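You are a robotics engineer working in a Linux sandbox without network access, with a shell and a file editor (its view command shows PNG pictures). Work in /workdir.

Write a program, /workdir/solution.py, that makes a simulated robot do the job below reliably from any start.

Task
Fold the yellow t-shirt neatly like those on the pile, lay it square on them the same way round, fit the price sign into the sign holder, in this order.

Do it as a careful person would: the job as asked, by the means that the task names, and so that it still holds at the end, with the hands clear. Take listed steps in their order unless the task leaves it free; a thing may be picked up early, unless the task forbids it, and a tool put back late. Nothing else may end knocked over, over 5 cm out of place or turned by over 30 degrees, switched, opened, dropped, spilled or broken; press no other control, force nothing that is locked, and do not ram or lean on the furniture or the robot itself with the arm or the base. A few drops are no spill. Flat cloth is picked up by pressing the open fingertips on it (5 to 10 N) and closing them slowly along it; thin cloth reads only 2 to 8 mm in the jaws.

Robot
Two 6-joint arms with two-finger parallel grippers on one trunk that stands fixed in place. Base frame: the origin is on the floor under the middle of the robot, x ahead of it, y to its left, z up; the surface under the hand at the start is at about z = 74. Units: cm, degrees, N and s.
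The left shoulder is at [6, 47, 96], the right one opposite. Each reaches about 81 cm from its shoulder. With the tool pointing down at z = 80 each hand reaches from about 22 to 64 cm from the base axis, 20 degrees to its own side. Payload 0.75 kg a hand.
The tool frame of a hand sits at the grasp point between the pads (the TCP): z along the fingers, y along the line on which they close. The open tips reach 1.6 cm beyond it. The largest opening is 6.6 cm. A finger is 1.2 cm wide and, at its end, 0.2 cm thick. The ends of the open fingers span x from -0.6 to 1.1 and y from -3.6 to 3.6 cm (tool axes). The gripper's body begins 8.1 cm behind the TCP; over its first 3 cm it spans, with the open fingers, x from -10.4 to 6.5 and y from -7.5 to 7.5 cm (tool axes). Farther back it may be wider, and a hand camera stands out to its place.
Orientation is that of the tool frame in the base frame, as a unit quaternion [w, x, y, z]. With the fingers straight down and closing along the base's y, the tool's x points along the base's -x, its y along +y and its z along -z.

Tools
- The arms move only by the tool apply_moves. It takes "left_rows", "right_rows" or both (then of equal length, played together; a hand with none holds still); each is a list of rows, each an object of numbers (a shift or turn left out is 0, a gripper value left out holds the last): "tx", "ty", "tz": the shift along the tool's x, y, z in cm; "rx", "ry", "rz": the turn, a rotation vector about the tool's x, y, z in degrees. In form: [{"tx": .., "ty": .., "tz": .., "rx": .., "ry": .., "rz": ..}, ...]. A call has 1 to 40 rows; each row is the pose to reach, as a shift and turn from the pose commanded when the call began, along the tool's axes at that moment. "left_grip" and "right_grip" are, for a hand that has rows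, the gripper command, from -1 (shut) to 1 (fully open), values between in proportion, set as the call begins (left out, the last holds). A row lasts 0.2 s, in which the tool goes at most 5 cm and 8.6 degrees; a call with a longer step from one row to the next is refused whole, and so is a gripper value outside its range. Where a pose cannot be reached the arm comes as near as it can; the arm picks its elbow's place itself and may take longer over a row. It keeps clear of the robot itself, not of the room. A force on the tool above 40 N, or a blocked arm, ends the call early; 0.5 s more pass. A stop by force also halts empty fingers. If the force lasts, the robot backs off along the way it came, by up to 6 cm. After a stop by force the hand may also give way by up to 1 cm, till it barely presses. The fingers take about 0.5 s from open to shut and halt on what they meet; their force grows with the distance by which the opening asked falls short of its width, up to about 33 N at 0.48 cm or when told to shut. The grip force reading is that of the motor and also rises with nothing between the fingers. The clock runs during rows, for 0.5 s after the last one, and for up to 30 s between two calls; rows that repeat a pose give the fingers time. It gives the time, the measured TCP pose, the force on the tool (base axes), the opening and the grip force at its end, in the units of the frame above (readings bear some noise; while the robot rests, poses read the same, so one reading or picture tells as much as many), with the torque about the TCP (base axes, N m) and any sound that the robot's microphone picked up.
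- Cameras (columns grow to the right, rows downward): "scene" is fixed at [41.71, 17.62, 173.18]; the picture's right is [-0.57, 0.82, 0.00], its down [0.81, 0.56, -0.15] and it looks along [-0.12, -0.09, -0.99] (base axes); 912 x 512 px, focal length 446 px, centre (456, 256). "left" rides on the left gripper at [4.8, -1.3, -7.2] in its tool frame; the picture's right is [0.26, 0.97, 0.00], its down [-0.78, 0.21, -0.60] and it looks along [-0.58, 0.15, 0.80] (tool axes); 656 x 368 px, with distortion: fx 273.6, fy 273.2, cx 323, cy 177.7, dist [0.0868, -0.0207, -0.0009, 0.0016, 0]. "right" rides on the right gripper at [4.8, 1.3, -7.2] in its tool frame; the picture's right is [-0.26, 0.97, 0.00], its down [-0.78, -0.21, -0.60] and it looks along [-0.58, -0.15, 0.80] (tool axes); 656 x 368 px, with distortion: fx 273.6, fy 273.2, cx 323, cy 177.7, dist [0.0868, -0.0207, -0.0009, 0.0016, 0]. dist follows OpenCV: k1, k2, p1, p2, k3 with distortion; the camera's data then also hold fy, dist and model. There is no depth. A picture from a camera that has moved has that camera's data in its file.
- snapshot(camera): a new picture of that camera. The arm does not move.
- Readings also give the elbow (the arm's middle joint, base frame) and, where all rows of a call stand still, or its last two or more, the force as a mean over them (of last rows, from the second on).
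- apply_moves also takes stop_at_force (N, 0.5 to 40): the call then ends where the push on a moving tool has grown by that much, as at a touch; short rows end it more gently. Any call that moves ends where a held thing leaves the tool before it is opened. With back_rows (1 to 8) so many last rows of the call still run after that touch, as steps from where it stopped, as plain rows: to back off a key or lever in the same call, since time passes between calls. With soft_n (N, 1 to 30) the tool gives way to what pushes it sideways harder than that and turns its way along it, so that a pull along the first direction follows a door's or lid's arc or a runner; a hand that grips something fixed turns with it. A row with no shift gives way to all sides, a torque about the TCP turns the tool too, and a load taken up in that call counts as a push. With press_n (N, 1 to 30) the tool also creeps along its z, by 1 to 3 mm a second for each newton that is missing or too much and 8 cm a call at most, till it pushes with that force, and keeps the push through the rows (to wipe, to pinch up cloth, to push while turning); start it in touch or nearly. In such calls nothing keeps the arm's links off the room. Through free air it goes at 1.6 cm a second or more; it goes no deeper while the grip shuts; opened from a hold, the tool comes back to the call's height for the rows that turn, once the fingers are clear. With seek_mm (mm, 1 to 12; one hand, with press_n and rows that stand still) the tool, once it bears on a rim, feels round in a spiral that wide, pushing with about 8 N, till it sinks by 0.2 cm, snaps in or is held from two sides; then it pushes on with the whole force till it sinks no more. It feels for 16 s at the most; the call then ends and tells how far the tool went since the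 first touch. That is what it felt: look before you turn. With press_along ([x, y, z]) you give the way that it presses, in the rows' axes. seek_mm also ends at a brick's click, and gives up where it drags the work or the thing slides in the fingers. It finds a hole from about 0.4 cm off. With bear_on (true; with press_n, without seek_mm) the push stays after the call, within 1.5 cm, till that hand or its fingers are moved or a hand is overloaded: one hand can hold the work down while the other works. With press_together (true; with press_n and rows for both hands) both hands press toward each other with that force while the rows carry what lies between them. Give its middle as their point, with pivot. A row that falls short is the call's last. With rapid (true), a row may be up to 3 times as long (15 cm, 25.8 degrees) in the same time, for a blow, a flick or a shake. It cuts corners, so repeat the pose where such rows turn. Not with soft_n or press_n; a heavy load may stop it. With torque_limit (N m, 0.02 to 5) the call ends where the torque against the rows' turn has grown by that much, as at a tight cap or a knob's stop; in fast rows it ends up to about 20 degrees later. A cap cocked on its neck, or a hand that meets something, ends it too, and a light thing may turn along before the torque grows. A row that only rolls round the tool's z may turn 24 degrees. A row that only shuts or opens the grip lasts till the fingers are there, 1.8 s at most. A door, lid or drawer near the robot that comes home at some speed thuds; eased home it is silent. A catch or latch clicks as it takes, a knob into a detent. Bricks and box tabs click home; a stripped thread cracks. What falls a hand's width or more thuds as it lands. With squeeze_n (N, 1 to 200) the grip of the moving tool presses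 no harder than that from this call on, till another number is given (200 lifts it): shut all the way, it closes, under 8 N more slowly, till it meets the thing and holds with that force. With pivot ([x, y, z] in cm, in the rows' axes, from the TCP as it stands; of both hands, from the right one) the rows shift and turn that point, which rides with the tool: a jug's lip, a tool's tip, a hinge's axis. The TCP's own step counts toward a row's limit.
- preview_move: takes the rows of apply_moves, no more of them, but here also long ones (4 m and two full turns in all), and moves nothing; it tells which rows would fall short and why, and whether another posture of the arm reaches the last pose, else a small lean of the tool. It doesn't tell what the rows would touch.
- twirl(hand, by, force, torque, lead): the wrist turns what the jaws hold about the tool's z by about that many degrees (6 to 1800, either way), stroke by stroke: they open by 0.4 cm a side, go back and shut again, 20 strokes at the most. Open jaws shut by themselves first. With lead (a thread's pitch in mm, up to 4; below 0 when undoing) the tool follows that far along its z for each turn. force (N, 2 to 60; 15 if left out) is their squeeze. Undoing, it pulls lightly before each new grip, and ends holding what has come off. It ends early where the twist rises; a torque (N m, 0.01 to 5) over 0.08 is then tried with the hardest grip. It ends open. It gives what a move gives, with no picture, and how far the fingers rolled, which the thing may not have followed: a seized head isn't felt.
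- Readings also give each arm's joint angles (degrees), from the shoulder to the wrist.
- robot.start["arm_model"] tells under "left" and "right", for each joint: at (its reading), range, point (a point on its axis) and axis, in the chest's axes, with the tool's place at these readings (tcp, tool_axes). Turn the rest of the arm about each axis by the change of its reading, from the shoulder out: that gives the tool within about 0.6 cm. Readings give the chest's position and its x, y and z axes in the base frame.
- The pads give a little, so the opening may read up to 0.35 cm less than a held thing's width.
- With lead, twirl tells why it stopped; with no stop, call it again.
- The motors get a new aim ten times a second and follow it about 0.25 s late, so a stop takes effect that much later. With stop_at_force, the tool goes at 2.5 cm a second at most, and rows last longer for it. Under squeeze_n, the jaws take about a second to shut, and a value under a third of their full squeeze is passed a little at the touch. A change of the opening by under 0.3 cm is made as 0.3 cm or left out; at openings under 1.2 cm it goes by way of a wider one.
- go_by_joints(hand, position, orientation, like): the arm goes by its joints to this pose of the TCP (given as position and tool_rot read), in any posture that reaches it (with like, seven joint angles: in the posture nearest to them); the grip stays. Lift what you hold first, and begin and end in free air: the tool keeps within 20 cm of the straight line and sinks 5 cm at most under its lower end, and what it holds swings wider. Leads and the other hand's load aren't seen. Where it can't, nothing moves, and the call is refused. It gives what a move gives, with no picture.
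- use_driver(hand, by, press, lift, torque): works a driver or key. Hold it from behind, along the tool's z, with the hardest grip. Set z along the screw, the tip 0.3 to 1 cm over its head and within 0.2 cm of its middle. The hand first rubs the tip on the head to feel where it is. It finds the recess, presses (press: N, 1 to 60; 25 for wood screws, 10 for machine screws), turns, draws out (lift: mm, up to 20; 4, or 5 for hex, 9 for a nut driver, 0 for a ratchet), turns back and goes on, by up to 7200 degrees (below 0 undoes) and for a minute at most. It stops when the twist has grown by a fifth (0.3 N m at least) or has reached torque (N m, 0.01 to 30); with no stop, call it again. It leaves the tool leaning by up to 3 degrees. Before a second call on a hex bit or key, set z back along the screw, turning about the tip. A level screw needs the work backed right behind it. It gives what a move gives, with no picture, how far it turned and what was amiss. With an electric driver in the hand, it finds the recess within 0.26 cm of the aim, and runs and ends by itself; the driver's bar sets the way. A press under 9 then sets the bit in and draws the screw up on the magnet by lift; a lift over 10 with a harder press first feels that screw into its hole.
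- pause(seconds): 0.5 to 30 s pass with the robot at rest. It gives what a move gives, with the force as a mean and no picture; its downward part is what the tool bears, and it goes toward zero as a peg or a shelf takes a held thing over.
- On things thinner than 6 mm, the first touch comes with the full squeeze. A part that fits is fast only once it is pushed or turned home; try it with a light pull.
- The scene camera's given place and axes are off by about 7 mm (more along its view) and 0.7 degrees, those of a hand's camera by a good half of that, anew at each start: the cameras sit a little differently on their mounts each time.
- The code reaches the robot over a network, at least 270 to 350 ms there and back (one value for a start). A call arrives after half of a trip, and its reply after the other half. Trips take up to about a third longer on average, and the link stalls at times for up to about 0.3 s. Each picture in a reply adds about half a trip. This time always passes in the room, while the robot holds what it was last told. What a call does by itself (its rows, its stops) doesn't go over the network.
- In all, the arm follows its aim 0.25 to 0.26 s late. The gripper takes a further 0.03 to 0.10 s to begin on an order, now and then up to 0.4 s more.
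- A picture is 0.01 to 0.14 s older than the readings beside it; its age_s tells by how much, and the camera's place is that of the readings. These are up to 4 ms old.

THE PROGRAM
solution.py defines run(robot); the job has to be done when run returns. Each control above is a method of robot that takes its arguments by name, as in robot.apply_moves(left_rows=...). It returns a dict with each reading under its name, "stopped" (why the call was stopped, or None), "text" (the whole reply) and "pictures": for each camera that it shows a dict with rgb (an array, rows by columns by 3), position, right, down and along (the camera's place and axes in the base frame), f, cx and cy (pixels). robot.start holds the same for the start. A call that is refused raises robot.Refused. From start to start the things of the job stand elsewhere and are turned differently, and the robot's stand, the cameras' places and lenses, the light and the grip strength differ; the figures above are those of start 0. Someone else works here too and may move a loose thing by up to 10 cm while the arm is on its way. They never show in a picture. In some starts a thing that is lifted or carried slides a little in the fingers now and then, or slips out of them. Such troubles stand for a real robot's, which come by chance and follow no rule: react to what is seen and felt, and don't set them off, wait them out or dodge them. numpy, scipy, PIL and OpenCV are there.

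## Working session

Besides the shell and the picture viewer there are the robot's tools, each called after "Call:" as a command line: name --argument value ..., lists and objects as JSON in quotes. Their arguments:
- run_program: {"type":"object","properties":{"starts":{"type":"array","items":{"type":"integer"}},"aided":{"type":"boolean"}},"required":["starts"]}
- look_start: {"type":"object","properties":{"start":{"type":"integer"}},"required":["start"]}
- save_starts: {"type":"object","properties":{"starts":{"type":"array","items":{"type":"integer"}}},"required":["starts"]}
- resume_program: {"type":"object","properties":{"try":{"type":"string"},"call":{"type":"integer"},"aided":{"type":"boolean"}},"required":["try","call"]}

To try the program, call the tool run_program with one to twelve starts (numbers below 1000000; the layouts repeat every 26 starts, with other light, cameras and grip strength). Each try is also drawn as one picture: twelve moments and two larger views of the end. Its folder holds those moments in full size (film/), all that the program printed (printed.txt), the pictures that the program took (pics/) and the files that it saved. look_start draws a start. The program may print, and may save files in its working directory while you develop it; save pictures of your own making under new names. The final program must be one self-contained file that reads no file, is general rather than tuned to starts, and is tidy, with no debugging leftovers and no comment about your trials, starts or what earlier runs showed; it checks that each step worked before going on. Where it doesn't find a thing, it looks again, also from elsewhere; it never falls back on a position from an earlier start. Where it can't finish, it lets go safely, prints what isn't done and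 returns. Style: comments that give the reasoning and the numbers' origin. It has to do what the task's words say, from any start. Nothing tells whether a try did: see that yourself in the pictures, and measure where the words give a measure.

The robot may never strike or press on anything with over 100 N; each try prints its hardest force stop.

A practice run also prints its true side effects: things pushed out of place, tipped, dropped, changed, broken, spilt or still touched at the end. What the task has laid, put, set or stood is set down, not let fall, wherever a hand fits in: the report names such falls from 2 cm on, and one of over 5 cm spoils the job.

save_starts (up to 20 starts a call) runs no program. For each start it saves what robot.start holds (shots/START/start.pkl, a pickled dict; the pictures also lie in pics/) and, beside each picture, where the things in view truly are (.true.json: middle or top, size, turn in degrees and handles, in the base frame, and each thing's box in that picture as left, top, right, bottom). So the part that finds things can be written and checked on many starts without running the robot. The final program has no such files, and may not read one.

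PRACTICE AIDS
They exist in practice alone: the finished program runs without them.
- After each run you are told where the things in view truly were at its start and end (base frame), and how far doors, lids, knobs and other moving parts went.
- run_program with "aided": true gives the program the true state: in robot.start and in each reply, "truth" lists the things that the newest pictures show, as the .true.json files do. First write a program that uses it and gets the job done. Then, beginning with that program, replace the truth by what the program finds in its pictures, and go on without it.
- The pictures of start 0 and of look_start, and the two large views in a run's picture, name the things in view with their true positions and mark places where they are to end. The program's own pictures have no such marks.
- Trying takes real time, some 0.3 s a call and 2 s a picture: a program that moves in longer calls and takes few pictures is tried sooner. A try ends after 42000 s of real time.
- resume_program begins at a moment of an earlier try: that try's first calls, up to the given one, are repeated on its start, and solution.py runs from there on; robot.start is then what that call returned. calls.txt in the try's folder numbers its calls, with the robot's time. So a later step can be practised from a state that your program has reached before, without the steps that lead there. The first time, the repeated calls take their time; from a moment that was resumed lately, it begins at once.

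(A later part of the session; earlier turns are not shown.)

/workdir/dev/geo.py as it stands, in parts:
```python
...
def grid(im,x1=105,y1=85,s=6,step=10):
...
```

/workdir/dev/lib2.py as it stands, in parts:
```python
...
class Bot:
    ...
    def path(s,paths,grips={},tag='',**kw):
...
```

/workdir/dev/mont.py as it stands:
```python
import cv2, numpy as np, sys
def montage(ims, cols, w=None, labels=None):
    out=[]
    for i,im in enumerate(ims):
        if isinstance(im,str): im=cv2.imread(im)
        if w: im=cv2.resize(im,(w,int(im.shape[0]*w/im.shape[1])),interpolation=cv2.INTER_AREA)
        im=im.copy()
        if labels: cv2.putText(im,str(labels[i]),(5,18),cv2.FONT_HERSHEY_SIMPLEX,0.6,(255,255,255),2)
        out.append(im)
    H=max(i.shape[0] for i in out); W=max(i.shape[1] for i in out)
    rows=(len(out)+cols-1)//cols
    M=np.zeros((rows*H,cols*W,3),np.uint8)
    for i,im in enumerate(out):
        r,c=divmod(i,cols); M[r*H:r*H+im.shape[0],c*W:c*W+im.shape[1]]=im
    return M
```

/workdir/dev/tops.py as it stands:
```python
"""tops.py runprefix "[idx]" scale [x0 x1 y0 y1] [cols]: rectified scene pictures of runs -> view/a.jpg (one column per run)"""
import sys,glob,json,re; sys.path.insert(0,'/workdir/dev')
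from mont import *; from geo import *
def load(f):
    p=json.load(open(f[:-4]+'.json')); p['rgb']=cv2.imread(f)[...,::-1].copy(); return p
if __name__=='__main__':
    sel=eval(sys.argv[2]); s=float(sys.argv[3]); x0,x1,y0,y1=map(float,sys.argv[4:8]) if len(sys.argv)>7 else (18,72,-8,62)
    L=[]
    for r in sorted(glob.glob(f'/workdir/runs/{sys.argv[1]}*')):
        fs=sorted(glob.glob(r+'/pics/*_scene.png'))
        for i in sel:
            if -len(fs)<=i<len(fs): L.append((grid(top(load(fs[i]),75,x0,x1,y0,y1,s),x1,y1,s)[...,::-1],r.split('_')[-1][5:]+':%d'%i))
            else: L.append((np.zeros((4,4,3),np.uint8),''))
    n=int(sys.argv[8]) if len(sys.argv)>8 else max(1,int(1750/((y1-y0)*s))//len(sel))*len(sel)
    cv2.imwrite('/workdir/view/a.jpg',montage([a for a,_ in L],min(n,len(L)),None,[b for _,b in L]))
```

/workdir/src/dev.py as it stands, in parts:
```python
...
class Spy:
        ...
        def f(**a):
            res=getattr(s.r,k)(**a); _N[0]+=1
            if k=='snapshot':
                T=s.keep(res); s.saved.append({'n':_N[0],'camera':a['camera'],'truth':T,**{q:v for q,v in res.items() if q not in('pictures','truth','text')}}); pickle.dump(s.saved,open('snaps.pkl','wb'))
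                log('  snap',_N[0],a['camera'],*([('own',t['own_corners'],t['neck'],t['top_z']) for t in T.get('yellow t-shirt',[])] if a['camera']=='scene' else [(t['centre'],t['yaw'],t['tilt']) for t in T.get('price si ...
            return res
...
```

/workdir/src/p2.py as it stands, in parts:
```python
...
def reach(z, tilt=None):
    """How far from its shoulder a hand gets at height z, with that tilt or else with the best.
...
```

Call:
run_program --starts '[18,17,2,4,12,23]' --aided true

```text
start 18: the program ran to its end; ended at 144 s after 94 calls; force stops 0; side effects: price sign on the floor; picture: runs/021_start18/film.png
truly, at the start (base frame, cm): yellow t-shirt middle [56.0, 39.6, 77.2], its own corners (two of the hem, then the upper outer ends) [[47.8, 38.0, 74.2], [54.7, 40.0, 74.2], [61.0, 29.4, 74.1], [50.0, 46.9, 74.1]], the middle of its top edge [63.8, 37.3, 74.5], 19% lying open; price sign middle [50.3, -12.3, 76.5], turned -67.0 degrees; sign holder top [43.5, 1.0, 74.6], turned -90.0 degrees; lacquer tin middle [51.0, -26.0, 77.1], turned 0.0 degrees; folded yellow t-shirt middle [65.9, 6.9, 77.1], turned -109.0 degrees; folded yellow t-shirt middle [65.7, 7.5, 75.0], turned -112.0 degrees; lacquer tin middle [52.0, -36.0, 77.1], turned 0.0 degrees
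truly, at the end (base frame, cm): yellow t-shirt middle [56.0, 39.6, 77.2], its own corners (two of the hem, then the upper outer ends) [[47.8, 38.0, 74.2], [54.7, 40.0, 74.2], [61.0, 29.4, 74.1], [50.0, 46.9, 74.1]], the middle of its top edge [63.8, 37.3, 74.5], 19% lying open; sign holder top [43.5, 1.0, 74.6], turned -90.0 degrees; lacquer tin middle [50.5, -46.0, 77.1], turned 0.0 degrees; striped napkin middle [55.9, 71.3, 76.5], its own corners [[48.1, 72.8, 74.1], [52.1, 65.0, 74.2], [51.5, 62.2, 74.1], [66.1, 75.6, 75.0]], 19% lying open

start 17: the program ran to its end; ended at 149 s after 94 calls; force stops 0; side effects: none; picture: runs/021_start17/film.png
truly, at the start (base frame, cm): yellow t-shirt middle [64.7, 35.2, 77.2], its own corners (two of the hem, then the upper outer ends) [[57.7, 30.7, 74.2], [63.3, 35.1, 74.2], [73.1, 27.6, 74.1], [56.5, 39.8, 74.1]], the middle of its top edge [72.8, 36.0, 74.5], 19% lying open; price sign middle [47.5, -8.2, 76.5], turned -71.0 degrees; sign holder top [43.5, -4.0, 74.6], turned -90.0 degrees; lacquer tin middle [51.0, -31.0, 77.1], turned 0.0 degrees; folded yellow t-shirt middle [65.8, -3.8, 77.1], turned -95.0 degrees; folded yellow t-shirt middle [65.6, -3.9, 75.0], turned -98.0 degrees; lacquer tin middle [52.0, -41.0, 77.1], turned 0.0 degrees
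truly, at the end (base frame, cm): yellow t-shirt middle [64.7, 35.2, 77.2], its own corners (two of the hem, then the upper outer ends) [[57.7, 30.7, 74.2], [63.3, 35.1, 74.2], [73.1, 27.6, 74.1], [56.5, 39.8, 74.1]], the middle of its top edge [72.8, 36.0, 74.5], 19% lying open; price sign middle [43.6, -4.2, 77.1], turned -90.0 degrees; sign holder top [43.5, -4.0, 74.6], turned -90.0 degrees; lacquer tin middle [50.5, -51.0, 77.1], turned 0.0 degrees; striped napkin middle [55.9, 66.3, 76.5], its own corners [[48.1, 67.8, 74.1], [52.1, 60.0, 74.2], [51.5, 57.2, 74.1], [66.1, 70.6, 75.0]], 19% lying open; lacquer tin middle [52.0, -41.0, 77.1], turned 0.0 degrees

start 2: the program ran to its end; ended at 139 s after 89 calls; force stops 0; side effects: none; picture: runs/021_start2/film.png
truly, at the start (base frame, cm): yellow t-shirt middle [53.9, 14.6, 77.2], its own corners (two of the hem, then the upper outer ends) [[45.9, 12.1, 74.2], [52.5, 14.8, 74.2], [60.0, 5.0, 74.1], [47.2, 21.2, 74.1]], the middle of its top edge [61.9, 13.2, 74.5], 19% lying open; price sign middle [37.7, -30.6, 76.5], turned -76.0 degrees; sign holder top [33.5, -19.0, 74.6], turned -90.0 degrees; folded yellow t-shirt middle [55.6, -19.7, 77.1], turned -88.0 degrees; folded yellow t-shirt middle [55.5, -19.4, 75.0], turned -91.0 degrees; lacquer tin middle [41.0, -46.0, 77.1], turned 0.0 degrees; lacquer tin middle [42.0, -56.0, 77.1], turned 0.0 degrees
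truly, at the end (base frame, cm): yellow t-shirt middle [53.9, 14.6, 77.2], its own corners (two of the hem, then the upper outer ends) [[45.9, 12.1, 74.2], [52.5, 14.8, 74.2], [60.0, 5.0, 74.1], [47.2, 21.2, 74.1]], the middle of its top edge [61.9, 13.2, 74.5], 19% lying open; price sign middle [33.6, -19.2, 77.1], turned -90.0 degrees; sign holder top [33.5, -19.0, 74.6], turned -90.0 degrees; lacquer tin middle [40.5, -66.0, 77.1], turned 0.0 degrees; lacquer tin middle [42.0, -56.0, 77.1], turned 0.0 degrees; lacquer tin middle [41.0, -46.0, 77.1], turned 0.0 degrees; striped napkin middle [45.9, 51.3, 76.5], its own corners [[38.1, 52.8, 74.1], [42.0, 45.0, 74.2], [41.5, 42.2, 74.1], [56.1, 55.6, 75.0]], 19% lying open

start 4: the program ran to its end; ended at 143 s after 91 calls; force stops 0; side effects: none; picture: runs/021_start4/film.png
truly, at the start (base frame, cm): yellow t-shirt middle [59.2, 42.2, 77.2], its own corners (two of the hem, then the upper outer ends) [[51.1, 40.1, 74.2], [57.9, 42.5, 74.2], [64.9, 32.3, 74.1], [52.8, 49.1, 74.1]], the middle of its top edge [67.1, 40.4, 74.5], 19% lying open; price sign middle [39.5, -7.9, 76.5], turned -74.0 degrees; sign holder top [38.5, 6.0, 74.6], turned -90.0 degrees; lacquer tin middle [46.0, -21.0, 77.1], turned 0.0 degrees; folded yellow t-shirt middle [66.2, 11.5, 77.1], turned -86.0 degrees; folded yellow t-shirt middle [66.3, 12.0, 75.0], turned -89.0 degrees; lacquer tin middle [47.0, -31.0, 77.1], turned 0.0 degrees
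truly, at the end (base frame, cm): yellow t-shirt middle [59.2, 42.2, 77.2], its own corners (two of the hem, then the upper outer ends) [[51.1, 40.1, 74.2], [57.9, 42.5, 74.2], [64.9, 32.3, 74.1], [52.8, 49.1, 74.1]], the middle of its top edge [67.1, 40.4, 74.5], 19% lying open; price sign middle [42.9, 3.6, 75.6], turned -100.0 degrees; sign holder top [38.5, 6.0, 74.6], turned -90.0 degrees; striped napkin middle [50.9, 76.3, 76.5], its own corners [[43.0, 77.8, 74.1], [47.0, 70.0, 74.2], [46.5, 67.3, 74.1], [61.0, 80.6, 75.0]], 19% lying open; lacquer tin middle [45.5, -41.0, 77.1], turned 0.0 degrees

start 12: the program ran to its end; ended at 149 s after 92 calls; force stops 0; side effects: none; picture: runs/021_start12/film.png
truly, at the start (base frame, cm): yellow t-shirt middle [57.2, 28.2, 77.2], its own corners (two of the hem, then the upper outer ends) [[49.0, 27.2, 74.2], [56.0, 28.6, 74.2], [61.5, 17.6, 74.1], [51.9, 35.9, 74.1]], the middle of its top edge [64.8, 25.3, 74.5], 19% lying open; price sign middle [41.8, -19.0, 76.5], turned -71.0 degrees; sign holder top [33.5, -9.0, 74.6], turned -90.0 degrees; lacquer tin middle [41.0, -36.0, 77.1], turned 0.0 degrees
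truly, at the end (base frame, cm): yellow t-shirt middle [57.2, 28.2, 77.2], its own corners (two of the hem, then the upper outer ends) [[49.0, 27.2, 74.2], [56.0, 28.6, 74.2], [61.5, 17.6, 74.1], [51.9, 35.9, 74.1]], the middle of its top edge [64.8, 25.3, 74.5], 19% lying open; price sign middle [33.6, -9.1, 77.1], turned -90.0 degrees; sign holder top [33.5, -9.0, 74.6], turned -90.0 degrees; lacquer tin middle [40.5, -56.0, 77.1], turned 0.0 degrees; striped napkin middle [45.9, 61.3, 76.5], its own corners [[38.1, 62.8, 74.1], [42.0, 55.0, 74.2], [41.5, 52.2, 74.1], [56.1, 65.6, 75.0]], 19% lying open; lacquer tin middle [42.0, -46.0, 77.1], turned 0.0 degrees; lacquer tin middle [41.0, -36.0, 77.1], turned 0.0 degrees

start 23: the program ran to its end; ended at 144 s after 91 calls; force stops 0; side effects: none; picture: runs/021_start23/film.png
truly, at the start (base frame, cm): yellow t-shirt middle [57.9, 29.6, 77.2], its own corners (two of the hem, then the upper outer ends) [[49.6, 29.2, 74.2], [56.7, 30.1, 74.2], [61.4, 18.7, 74.1], [53.1, 37.7, 74.1]], the middle of its top edge [65.3, 26.2, 74.5], 19% lying open; price sign middle [46.4, -18.3, 76.5], turned -68.0 degrees; sign holder top [43.5, -9.0, 74.6], turned -90.0 degrees
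truly, at the end (base frame, cm): yellow t-shirt middle [57.9, 29.6, 77.2], its own corners (two of the hem, then the upper outer ends) [[49.6, 29.2, 74.2], [56.7, 30.1, 74.2], [61.4, 18.7, 74.1], [53.1, 37.7, 74.1]], the middle of its top edge [65.3, 26.2, 74.5], 19% lying open; price sign middle [43.6, -8.9, 77.7], turned -92.0 degrees; sign holder top [43.5, -9.0, 74.6], turned -90.0 degrees; lacquer tin middle [50.5, -56.0, 77.1], turned 0.0 degrees; striped napkin middle [55.9, 61.3, 76.5], its own corners [[48.1, 62.8, 74.1], [52.0, 55.0, 74.2], [51.5, 52.2, 74.1], [66.1, 65.6, 75.0]], 19% lying open; lacquer tin middle [52.0, -46.0, 77.1], turned 0.0 degrees
```

```bash
cd /workdir; sed -n '1,200p' runs/021_start18/log.txt | sed 's/np.float[0-9]*//g' | awk 'NR>22' | cut -c1-215 | head -70; for n in 17 2 4 12 23; do echo == $n; grep -h "PILE\|WANT\|off\|seated\|went since\|tilt\|stopped\|reach" runs/021_start$n/log.txt | sed 's/np.float[0-9]*//g; s/.*the right tool went/went/' | cut -c1-200; done
```

```text
[20 settle t=33.0 w=26] r [ 50.2 -12.4  81.2] e[-0.1 -0.1 -0.3] F[0 0 2] o4.01 g0.1 q[ 58  10  70 -82] 
[21 settle t=34.2 w=27] r [ 50.2 -12.4  81.1] e[-0.2 -0.3 -0.7] F[-4 -2  1] o4.01 g0.0 q[ 58  10  70 -82] 
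[22 settle t=35.5 w=27] r [ 50.2 -12.4  81.3] e[-0.3 -0.3 -0.8] F[-5 -3  0] o4.01 g0.0 q[ 57  10  71 -82] 
[23 settle t=36.7 w=28] r [ 50.3 -12.3  81.5] e[-0.3 -0.3 -0.8] F[-5 -5  0] o4.01 g0.1 q[ 56  10  72 -81] 
  snap 24 right ([50.3, -12.3, 76.5], -67.0, 0) ([65.9, 6.9], -19.0) ([65.7, 7.5], -22.0)
[25 settle t=38.4 w=30] r [ 50.2 -12.4  78.3] e[-0.1 -0.1 -0.3] F[2 1 1] o4.01 g0.1 q[ 58  10  67 -82] 
[26 settle t=39.6 w=30] r [ 50.2 -12.4  78.2] e[-0.2 -0.2 -0.7] F[0 0 1] o4.01 g0.0 q[ 58  10  67 -82] 
[27 settle t=40.8 w=31] r [ 50.1 -12.5  78.2] e[-0.4 -0.3 -1. ] F[-4 -3  2] o4.01 g0.0 q[ 58  10  67 -82] 
[28 settle t=42.1 w=32] r [ 50.2 -12.3  78.6] e[-0.4 -0.3 -0.8] F[-6 -5  0] o4.01 g0.1 q[ 57  10  68 -82] 
  snap 29 right ([50.3, -12.3, 76.5], -67.0, 0) ([65.9, 6.9], -19.0) ([65.7, 7.5], -22.0)
[30 main t=44.9 w=34] r [ 50.2 -12.4  78.6] e[-0.4 -0.3 -0.9] F[-1 -1  0] o1.12 g12.5 q[ 57  10  69 -82] 
[31 main t=47.2 w=37] r [43.3  0.8 84.1] e[-0.2 -0.2 -0.9] F[1 0 1] o1.12 g15.6 q[ 39   7  77 -41] 
[32 settle t=48.7 w=39] r [39.7 -1.2 79.7] e[-0.3 -0.7 -2.9] F[ 4  6 -2] o1.12 g15.1 q[ 60   6  64 -41] 
[33 settle t=49.9 w=40] r [39.7 -0.8 81.5] e[-0.6 -0.9 -3.4] F[ 1  0 -3] o1.12 g15.8 q[ 57   6  68 -40] 
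  snap 34 right ([39.6, -0.8, 79.5], -86.0, 3) ([65.9, 6.9], -19.0) ([65.7, 7.5], -22.0)
[35 settle t=52.0 w=43] r [46.7 -0.8 81.6] e[-0.3 -0.3 -1. ] F[-5 -7  0] o1.12 g15.4 q[ 32   7  78 -44] 
[36 settle t=53.3 w=44] r [47.  -0.5 82.4] e[-0.3 -0.2 -1. ] F[-6 -6  0] o1.12 g15.6 q[ 26   7  82 -44] 
  snap 37 right ([46.9, -0.5, 80.4], -85.0, 0) ([65.9, 6.9], -19.0) ([65.7, 7.5], -22.0)
[38 settle t=55.6 w=47] r [43.4 -2.6 80.4] e[-0.1 -0.6 -2.2] F[7 6 2] o1.12 g14.1 q[ 54   7  67 -44] 
[39 settle t=56.9 w=48] r [43.2 -2.2 81.7] e[-0.3 -0.6 -2.7] F[-1 -2 -2] o1.12 g14.2 q[ 52   7  70 -44] 
  snap 40 right ([43.1, -2.1, 79.8], -86.0, 1) ([65.9, 6.9], -19.0) ([65.7, 7.5], -22.0)
[41 settle t=58.6 w=50] r [43.3  0.6 80.6] e[-0.2 -0.4 -0.9] F[-5 -6  0] o1.12 g14.7 q[ 43   6  71 -38] 
[42 settle t=59.8 w=52] r [43.5  0.9 81.4] e[-0.1 -0.4 -1. ] F[-5 -7  0] o1.12 g14.2 q[ 40   6  73 -38] 
[43 settle t=61.0 w=53] r [43.5  1.  81.5] e[-0.1 -0.4 -1.1] F[-5 -7  0] o1.12 g14.0 q[ 40   6  74 -38] 
[44 settle t=62.3 w=54] r [43.5  1.  81.5] e[-0.1 -0.4 -1.2] F[-3 -4  0] o1.12 g14.0 q[ 40   6  74 -38] 
  snap 45 right ([43.4, 1.0, 79.6], -90.0, 2) ([65.9, 6.9], -19.0) ([65.7, 7.5], -22.0)
[46 settle t=63.7 w=56] r [43.6  1.  80.5] e[-0.2 -0.2 -0.5] F[1 2 2] o1.12 g13.8 q[ 41   6  72 -38] 
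[47 settle t=65.0 w=58] r [43.6  0.9 80.4] e[-0.3 -0.4 -1. ] F[-5 -7  1] o1.12 g13.2 q[ 40   6  72 -38] 
[48 settle t=66.3 w=60] r [43.8  1.2 80.8] e[-0.3 -0.3 -1. ] F[-6 -7  0] o1.12 g14.5 q[ 38   6  74 -38] 
[49 settle t=67.5 w=61] r [43.9  1.2 80.9] e[-0.3 -0.3 -1. ] F[-6 -7  0] o1.12 g13.6 q[ 37   6  74 -38] 
  snap 50 right ([43.8, 1.2, 79.0], -90.0, 2) ([65.9, 6.9], -19.0) ([65.7, 7.5], -22.0)
[51 main t=77.1 w=73] r [44.2  1.5 79.8] e[ 0.1  0.  -2.1] F[1 0 1] o1.12 g14.0 q[ 38   7  72 -38] ['the right tool went since the first touch: [0.16, 0.05, -0.55]', 'stopped in row 10 (right hand): it sank and bear
  snap 52 right ([44.1, 1.5, 78.5], -90.0, 0) ([65.9, 6.9], -19.0) ([65.7, 7.5], -22.0)
seated? 1.2
[53 main t=78.8 w=75] r [44.2  1.5 79.6] e[-0.  -0.1 -0.1] F[-2 -2  0] o3.03 g0.1 q[ 38   7  72 -38] 
[54 main t=80.0 w=76] r [44.   1.1 82.6] e[-0.3 -0.4 -2.2] F[ 0  0 -2] o3.03 g0.1 q[ 33   6  79 -37] 
  snap 55 right ([44.1, 1.5, 78.5], -90.0, 0) ([65.9, 6.9], -19.0) ([65.7, 7.5], -22.0)
[56 park t=81.9 w=78] r [44.3  1.6 94.2] e[ 0.1  0.1 -1.8] F[4 4 0] o3.03 g0.0 q[ 37   6  79 -37] 
[57 park t=84.5 w=80] r [ 32.5 -62.2 109.2] e[ 0.5 -0.1 -0.8] F[ 4 -2  2] o3.03 g0.1 q[94  0 96  0] 
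  snap 58 scene ('own', [[47.8, 38.0, 74.2], [54.7, 40.0, 74.2], [61.0, 29.4, 74.1], [50.0, 46.9, 74.1]], [63.8, 37.3, 74.5], 84.4)
WANT (61.1 7.2 h-46.5)
[59 squeeze t=87.0 w=83] l [62.8 22.9 95. ] e[-0.2  0.3 -1. ] F[-7  3 -2] o0.0 g19.6 q[44  0 73  0] 
[60 squeeze t=89.5 w=85] r [53.4 -2.5 95. ] e[-0.2 -0.3 -1. ] F[-6 -6 -1] o3.03 g0.0 q[34  0 71  0] 
[61 squeeze t=91.2 w=86] l [62.5 21.9 78.6] e[-0.2  0.2 -0.5] F[2 0 1] o0.0 g19.4 q[60  0 48  0] | r [53.8 -1.6 78.5] e[-0.2 -0.3 -0.5] F[-1 -2  1] o0.0 g19.1 q[42  0 53  0] 
[62 squeeze t=92.5 w=87] l [62.4 21.9 76.7] e[-0.3  0.2 -0.5] F[0 0 1] o0.0 g19.6 q[60  0 46  0] | r [53.6 -1.7 76.2] e[-0.3 -0.4 -1. ] F[-5 -6  2] o0.0 g19.2 q[42  0 52  0] 
[63 squeeze t=93.9 w=89] l [61.3 19.9 76.4] e[-0.5  0.4 -0.9] F[-4  2  1] o0.0 g19.5 q[60  0 46  0] | r [54.5  0.4 76.3] e[-0.1 -0.4 -0.9] F[2 2 0] o0.0 g19.2 q[44  0 42  0] 
[64 squeeze t=96.1 w=92] l [61.1 19.3 76.4] e[-0.7 -0.2 -0.9] F[-4  4  2] o0.0 g19.0 q[60 -1 46  2] | r [55.   1.3 76. ] e[ 0.3  0.5 -1.2] F[-6 -8  1] o0.0 g19.2 q[36  0 46  0] 
  snap 65 scene ('own', [[47.8, 38.0, 74.2], [54.7, 40.0, 74.2], [61.0, 29.4, 74.1], [50.0, 46.9, 74.1]], [63.8, 37.3, 74.5], 84.4) ([65.8, 7.7], -22.0) ([66.6, 7.2], -21.0)
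[66 squeeze t=99.4 w=99] l [63.9 19.1 77.5] e[-0.1 -0.5  0.2] F[-1  7  1] o0.0 g19.8 q[49 -1 51  1] | r [50.4  6.7 77.1] e[ 0.4  1.1 -0. ] F[-10 -11   4] o0.0 g19.6 q[36  0 44  1] 
  snap 67 right ([28.8, -0.8, 3.6], -81.0, 116) ([64.0, 7.5], -42.0) ([64.7, 5.8], -41.0)
[68 squeeze t=102.2 w=104] l [65.1 20.9 83.4] e[-1.3 -1.1 -3.6] F[-1 -1 -1] o0.0 g19.2 q[36  1 67  0] | r [47.2  3.1 84. ] e[-0.5 -0.3 -3. ] F[ 0  0 -1] o0.0 g19.2 q[37  0 66  0] ['heard: thud']
[69 park t=103.5 w=105] l [65.8 20.9 93. ] e[-0.6 -1.1 -3. ] F[ 2 -1 -2] o0.0 g19.8 q[38  1 66  0] | r [47.4  3.6 93.6] e[-0.3  0.1 -2.3] F[5 7 2] o0.0 g19.9 q[39  0 65  0] 
[70 park t=105.6 w=106] l [ 32.6  62.2 109.2] e[ 0.6  0.2 -0.8] F[3 2 1] o0.0 g19.7 q[94  0 96  0] 
[71 park t=108.2 w=108] r [ 32.5 -62.2 109.2] e[ 0.5 -0.2 -0.8] F[ 3 -1  1] o0.0 g19.4 q[94  0 96  0] 
  snap 72 scene ('own', [[47.8, 38.0, 74.2], [54.7, 40.0, 74.2], [61.0, 29.4, 74.1], [50.0, 46.9, 74.1]], [63.8, 37.3, 74.5], 84.4)
PILE (63.4 5.3 h-40.1) ((0.7236842105263158), (0.43200478))
[73 squeeze t=111.0 w=111] l [66.7 20.9 94.8] e[-0.3  0.3 -1.2] F[-7  3 -1] o0.0 g19.7 q[39  0 63  0] 
[74 squeeze t=113.5 w=113] r [50.4 -0.3 95. ] e[-0.2 -0.3 -1. ] F[-5 -6 -1] o0.0 g18.9 q[35  0 72  0] 
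[75 squeeze t=115.3 w=114] l [66.3 20.1 78.3] e[-0.1  0.3 -0.7] F[0 0 2] o0.0 g20.1 q[42  0 53  0] | r [51.   0.3 78.1] e[-0.1 -0.5 -0.8] F[-4 -2  1] o0.0 g19.4 q[43  0 55  0] 
[76 squeeze t=116.5 w=115] l [66.3 20.1 76.9] e[-0.1  0.2 -0.6] F[ 0 -1  2] o0.0 g19.8 q[42  0 52  0] | r [51.   0.3 76.7] e[-0.1 -0.5 -0.9] F[-3 -4  2] o0.0 g19.2 q[43  0 53  0] 
[77 squeeze t=118.3 w=118] l [64.6 19.  76.2] e[ 0.6  2.1 -1.3] F[3 6 3] o0.0 g19.4 q[42 -1 54  0] | r [53.3  2.8 76.7] e[-0.1 -0.6 -0.8] F[-2 -5  5] o0.0 g18.8 q[46  0 36  0] 
  snap 78 scene ('own', [[47.8, 38.0, 74.2], [54.7, 40.0, 74.2], [61.0, 29.4, 74.1], [50.0, 46.9, 74.1]], [63.8, 37.3, 74.5], 84.4) ([64.0, 7.1], -40.0) ([65.0, 5.6], -39.0)
[79 squeeze t=121.2 w=124] l [61.6 19.6 75.7] e[ 0.3  1.4 -1.8] F[10  0  3] o0.0 g19.6 q[58 -1 47  0] | r [54.7  1.5 76. ] e[-0.4 -0.6 -1.5] F[-7 -7  1] o0.0 g19.4 q[46  0 36  0] 
  snap 80 right ([64.5, 8.3], -25.0) ([66.0, 7.4], -21.0)
[81 squeeze t=124.0 w=128] l [62.2 22.9 83.4] e[-0.8  0.3 -3.7] F[-1  1 -3] o0.0 g19.7 q[57  0 58  0] | r [52.8 -2.6 83.4] e[-0.9 -0.5 -3.9] F[ 0 -1 -2] o0.0 g19.5 q[35  0 68  0] 
[82 park t=125.2 w=129] l [62.7 22.8 92.4] e[-0.4  0.2 -3.7] F[ 0  0 -2] o0.0 g19.4 q[45  0 72  0] | r [53.4 -2.2 92.5] e[-0.2 -0.  -3.5] F[7 6 1] o0.0 g19.2 q[38  0 67  0] 
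[83 park t=127.2 w=131] l [ 32.6  62.2 109.2] e[ 0.6  0.2 -0.8] F[3 3 2] o0.0 g19.6 q[94  0 96  0] 
[84 park t=129.7 w=133] r [ 32.6 -62.1 109.2] e[ 0.6 -0.1 -0.8] F[ 4 -2  2] o0.0 g19.3 q[94  0 96  0] 
  snap 85 scene ('own', [[47.8, 38.0, 74.2], [54.7, 40.0, 74.2], [61.0, 29.4, 74.1], [50.0, 46.9, 74.1]], [63.8, 37.3, 74.5], 84.4)
PILE (64.6 7.2 h-22.2) ((0.6447368421052632), (0.44021958))
== 17
off [ 1.26 -0.24  0.  ]
PILE (64.4 -3.1 h-4.1) ((1.0), (0.50402844))
tilt 0 109.0
went since the first touch: [-0.18, -0.3, -2.59]', 'stopped in row 10 (right hand): it sank and bears again, or is held from two sides; the commanded pose is now the measured one']
seated? -0.76
WANT (61.4 -3.1 h-29.1)
PILE (64.2 -4.1 h-26.4) ((1.0), (0.41564405))
PILE (66.5 -3.4 h-10.6) ((1.0), (0.6019042))
PILE (64.0 -3.9 h-11.1) ((1.0), (0.595285))
== 2
off [0.76 1.13 0.  ]
PILE (54.0 -20.6 h-0.4) ((1.0), (0.5927627))
tilt 0 104.0
went since the first touch: [0.02, -0.5, -1.04]', 'stopped in row 10 (right hand): it sank and bears again, or is held from two sides; the commanded pose is now the measured one']
seated? 0.82
WANT (51.0 -20.6 h-25.4)
PILE (54.8 -20.6 h-2.8) ((1.0), (0.5267937))
PILE (55.3 -20.3 h-4.3) ((1.0), (0.49800053))
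PILE (52.7 -20.4 h-4.2) ((1.0), (0.5074617))
== 4
off [ 0.45 -0.31  0.  ]
PILE (65.5 12.2 h4.7) ((0.7894736842105263), (0.524525))
tilt 15 106.0
[38 settle t=54.4 w=47] r [38.2  2.2 79.7] e[-0.3 -0.8 -2.9] F[-1 -2  0] o0.0 g0.0 q[ 58  10  61 -40] ['stopped in row 3 (right hand): the held thing left the tool; the commanded pose is now the measu
seated? 1.0
WANT (62.5 12.2 h-20.3)
PILE (65.0 11.8 h-4.6) ((0.7894736842105263), (0.6201572))
PILE (66.6 10.7 h-1.7) ((0.7039473684210527), (0.30280828))
PILE (63.7 10.8 h-4.7) ((0.8026315789473685), (0.35602617))
== 12
off [-0.51  1.22  0.  ]
PILE (62.9 -3.3 h24.0) ((1.0), (0.46556318))
tilt 0 109.0
went since the first touch: [-0.14, -0.3, -1.68]', 'stopped in row 10 (right hand): it sank and bears again, or is held from two sides; the commanded pose is now the measured one']
seated? 0.13
WANT (59.9 -3.3 h-1.0)
PILE (61.6 -3.8 h-10.5) ((1.0), (0.48007935))
PILE (65.0 -2.6 h22.2) ((1.0), (0.5944764))
PILE (62.3 -3.1 h21.8) ((1.0), (0.6062362))
== 23
off [-0.86  0.75  0.  ]
PILE (66.8 -10.7 h8.4) ((1.0), (0.43242225))
tilt 0 112.0
went since the first touch: [-0.03, 0.07, -0.57]', 'stopped in row 10 (right hand): it sank and bears again, or is held from two sides; the commanded pose is now the measured one']
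seated? 1.21
WANT (63.8 -10.7 h-16.6)
PILE (65.5 -12.2 h-24.0) ((1.0), (0.4672996))
PILE (68.2 -10.6 h6.0) ((1.0), (0.6015682))
PILE (65.2 -11.1 h5.9) ((1.0), (0.59647787))
```

```bash
cd /workdir; for n in 18 17 2 4 12 23; do echo == $n; grep "snap" runs/021_start$n/log.txt | tail -9 | sed -E "s/\('own'.*84.4\)//; s/\(\[[0-9. ,-]*\], [0-9.-]*, [0-9]*\)//" | awk 'NF>3' | cut -c1-100; done;  grep -A12 "snap 34" runs/021_start4/log.txt | cut -c1-200; python3 - <<E
import sys,glob; sys.path.insert(0,'dev')
from tops import *
L=[]
for n in (18,17,2,4,12,23):
    fs=sorted(glob.glob(f'runs/021_start{n}/pics/*_scene.png'))
    for i in (2,3,4,6): L.append(grid(top(load(fs[i]),80,30,75,-30,40,5),75,40,5)[...,::-1])
cv2.imwrite('view/a.jpg',montage(L,4))
E
```

```text
== 18
  snap 65 scene  ([65.8, 7.7], -22.0) ([66.6, 7.2], -21.0)
  snap 67 right  ([64.0, 7.5], -42.0) ([64.7, 5.8], -41.0)
  snap 78 scene  ([64.0, 7.1], -40.0) ([65.0, 5.6], -39.0)
  snap 80 right ([64.5, 8.3], -25.0) ([66.0, 7.4], -21.0)
  snap 91 left ([63.0, 8.0], -19.0) ([61.5, 8.8], -24.0)
== 17
  snap 65 scene  ([65.8, -3.9], -8.0) ([66.6, -3.4], -8.0)
  snap 67 right  ([64.9, -2.9], -24.0) ([65.7, -4.3], -27.0)
  snap 78 scene  ([64.9, -3.0], -25.0) ([66.3, -4.4], -28.0)
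  snap 80 right  ([65.3, -4.2], -15.0) ([67.3, -3.8], -12.0)
  snap 91 right  ([65.1, -4.2], -12.0) ([62.8, -4.7], -14.0)
== 2
  snap 60 scene  ([55.8, -19.7], -2.0) ([56.3, -19.7], -1.0)
  snap 62 right  ([55.7, -19.5], -3.0) ([56.2, -19.5], -2.0)
  snap 73 scene  ([55.7, -19.6], -3.0) ([56.6, -19.1], -5.0)
  snap 75 right  ([55.7, -19.5], -3.0) ([56.6, -19.1], -5.0)
  snap 86 right  ([54.0, -19.3], -5.0) ([53.1, -19.7], -3.0)
== 4
  snap 62 scene  ([66.8, 11.4], 4.0) ([66.9, 10.7], 6.0)
  snap 64 right  ([66.1, 11.0], -7.0) ([66.3, 10.6], -11.0)
  snap 75 scene  ([66.8, 9.8], -7.0) ([66.4, 10.5], -5.0)
  snap 77 right  ([67.2, 9.8], -4.0) ([66.5, 10.5], -4.0)
  snap 88 left  ([64.3, 10.3], -4.0) ([63.6, 11.0], -3.0)
== 12
  snap 63 scene  ([62.4, -2.6], 20.0) ([63.0, -2.1], 19.0)
  snap 65 right  ([60.8, -3.1], -2.0) ([61.9, -3.4], -9.0)
  snap 76 scene  ([60.8, -2.6], -6.0) ([61.8, -2.9], -11.0)
  snap 78 right  ([62.3, -3.2], 18.0) ([63.9, -1.9], 22.0)
  snap 89 right  ([61.5, -2.3], 20.0) ([59.7, -3.7], 18.0)
== 23
  snap 62 scene  ([66.5, -9.8], 6.0) ([67.1, -10.3], 1.0)
  snap 64 right  ([63.9, -11.3], -21.0) ([64.4, -11.4], -24.0)
  snap 75 scene  ([64.1, -11.0], -21.0) ([65.1, -11.5], -25.0)
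  snap 77 right  ([65.8, -10.1], 5.0) ([67.2, -9.9], 5.0)
  snap 88 right  ([64.3, -10.3], 5.0) ([62.9, -10.6], 4.0)
  snap 34 right ([34.6, 3.9, 78.3], -95.0, 2) ([66.3, 12.0], 1.0) ([66.2, 11.5], 4.0)
[35 settle t=50.6 w=43] r [41.6  4.1 81.6] e[-0.4 -0.4 -1. ] F[-5 -6  0] o1.12 g13.5 q[ 39  10  70 -40] 
[36 settle t=51.8 w=45] r [42.   4.5 82.4] e[-0.3 -0.3 -1. ] F[-5 -6  0] o1.12 g13.2 q[ 35  10  73 -40] 
  snap 37 right ([41.9, 4.5, 79.6], -94.0, 3) ([66.2, 11.5], 4.0) ([66.3, 12.0], 1.0)
[38 settle t=54.4 w=47] r [38.2  2.2 79.7] e[-0.3 -0.8 -2.9] F[-1 -2  0] o0.0 g0.0 q[ 58  10  61 -40] ['stopped in row 3 (right hand): the held thing left the tool; the commanded pose is now the measu
[39 settle t=55.6 w=48] r [38.4  2.5 80.6] e[-0.  -0.4 -1.5] F[ 4  5 -1] o0.0 g0.0 q[ 58  10  60 -40] 
  snap 40 right ([42.9, 3.6, 75.6], -100.0, 63) ([66.3, 12.0], 1.0) ([66.2, 11.5], 4.0)
[41 settle t=57.3 w=50] r [38.6  5.9 82.2] e[ 0.1 -0.1  0.6] F[-4 -7  0] o0.0 g0.0 q[ 41  11  69 -47] 
[42 settle t=58.5 w=50] r [38.6  5.9 81.9] e[ 0.2 -0.2  0.8] F[-2 -4  1] o0.0 g0.0 q[ 41  11  69 -48] 
[43 settle t=59.7 w=51] r [38.5  6.1 81.7] e[ 0.2 -0.1  0.8] F[-2 -2  2] o0.0 g0.0 q[ 41  11  69 -48] 
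  snap 44 right ([42.9, 3.6, 75.6], -100.0, 63) ([66.3, 12.0], 1.0) ([66.2, 11.5], 4.0)
[45 settle t=61.8 w=53] r [34.3  8.2 83. ] e[-0.  -0.5 -2.2] F[-1 -1 -2] o0.0 g0.1 q[ 38  10  73 -42] 
[46 settle t=63.0 w=54] r [34.3  8.6 85.2] e[ 0.  -0.4 -1.7] F[ 0 -1 -1] o0.0 g0.1 q[ 33  10  78 -41] 
```

View /workdir/view/a.jpg

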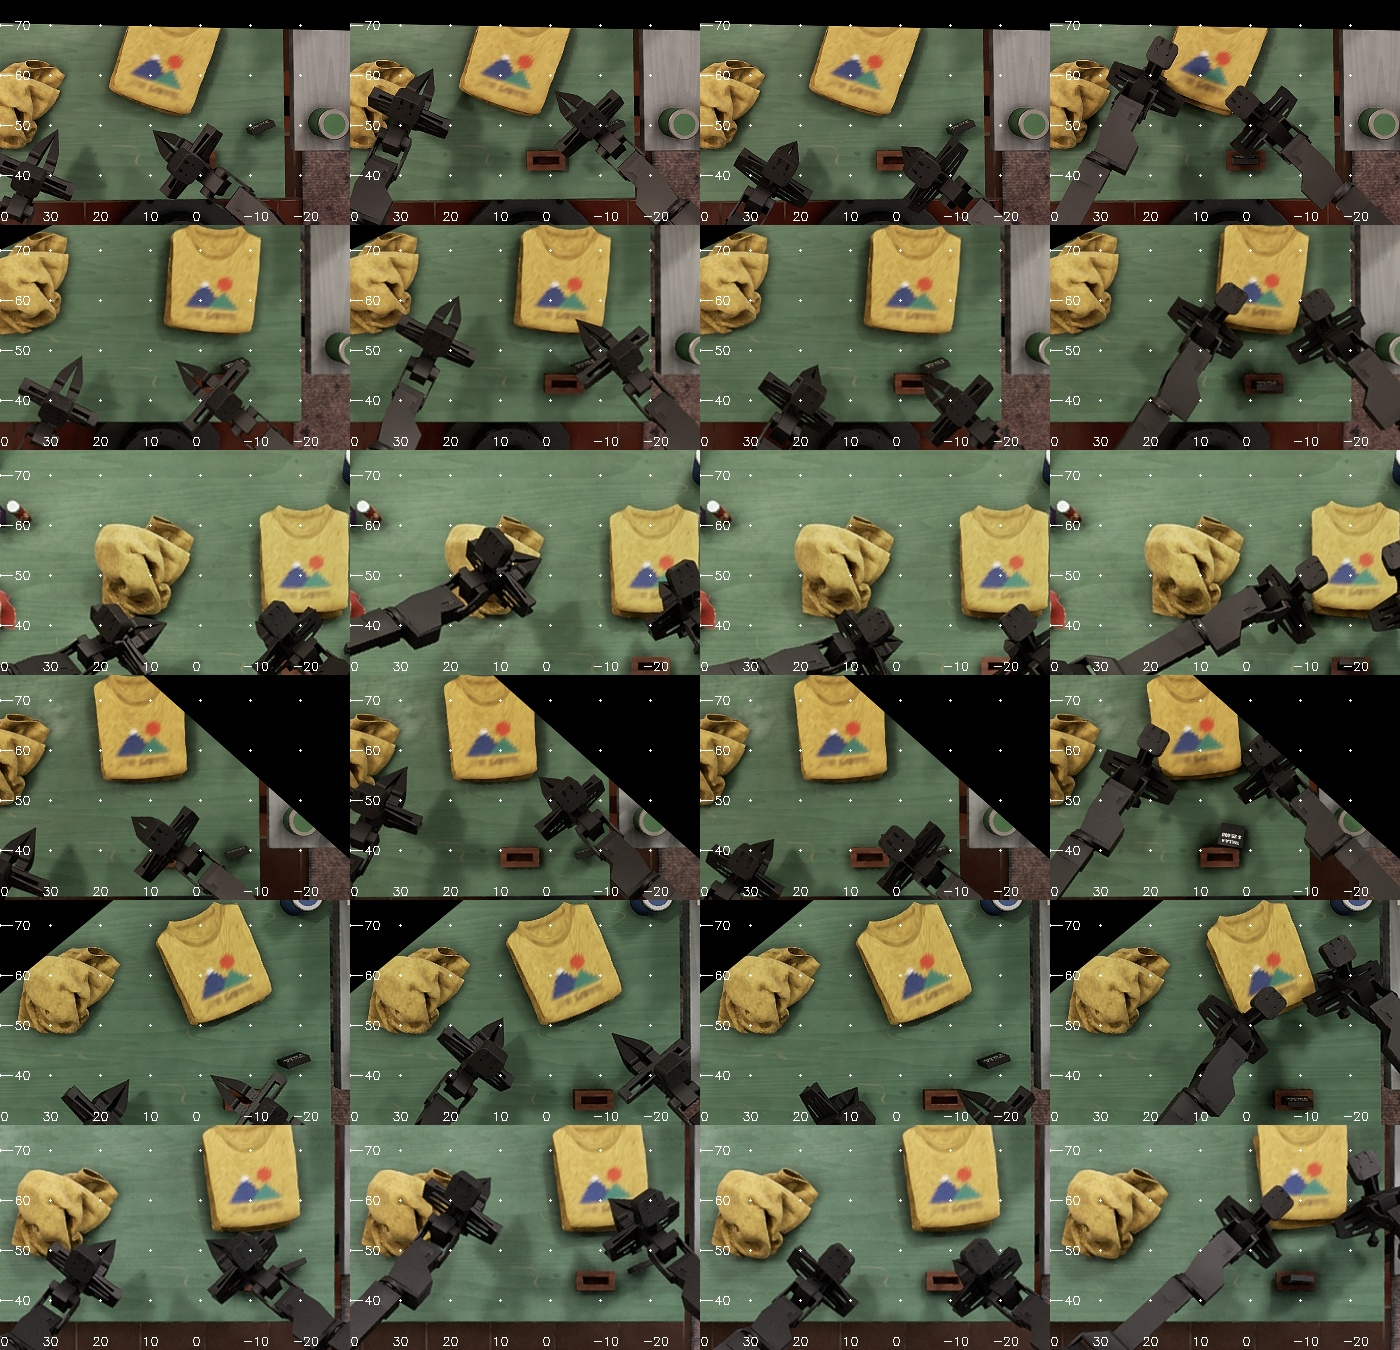

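```bash
cd /workdir
python3 - <<E
import sys,glob; sys.path.insert(0,'dev')
from mont import *
L=[]
for n in (18,12):
    fs=sorted(glob.glob(f'runs/021_start{n}/pics/*_right.png'))[1:]
    L+=[fs[i] for i in (0,1,3,4,5,9)]
cv2.imwrite('view/a.jpg',montage(L,3,560,[f[-22:] for f in L]))
E
```

```text
(no output)
```

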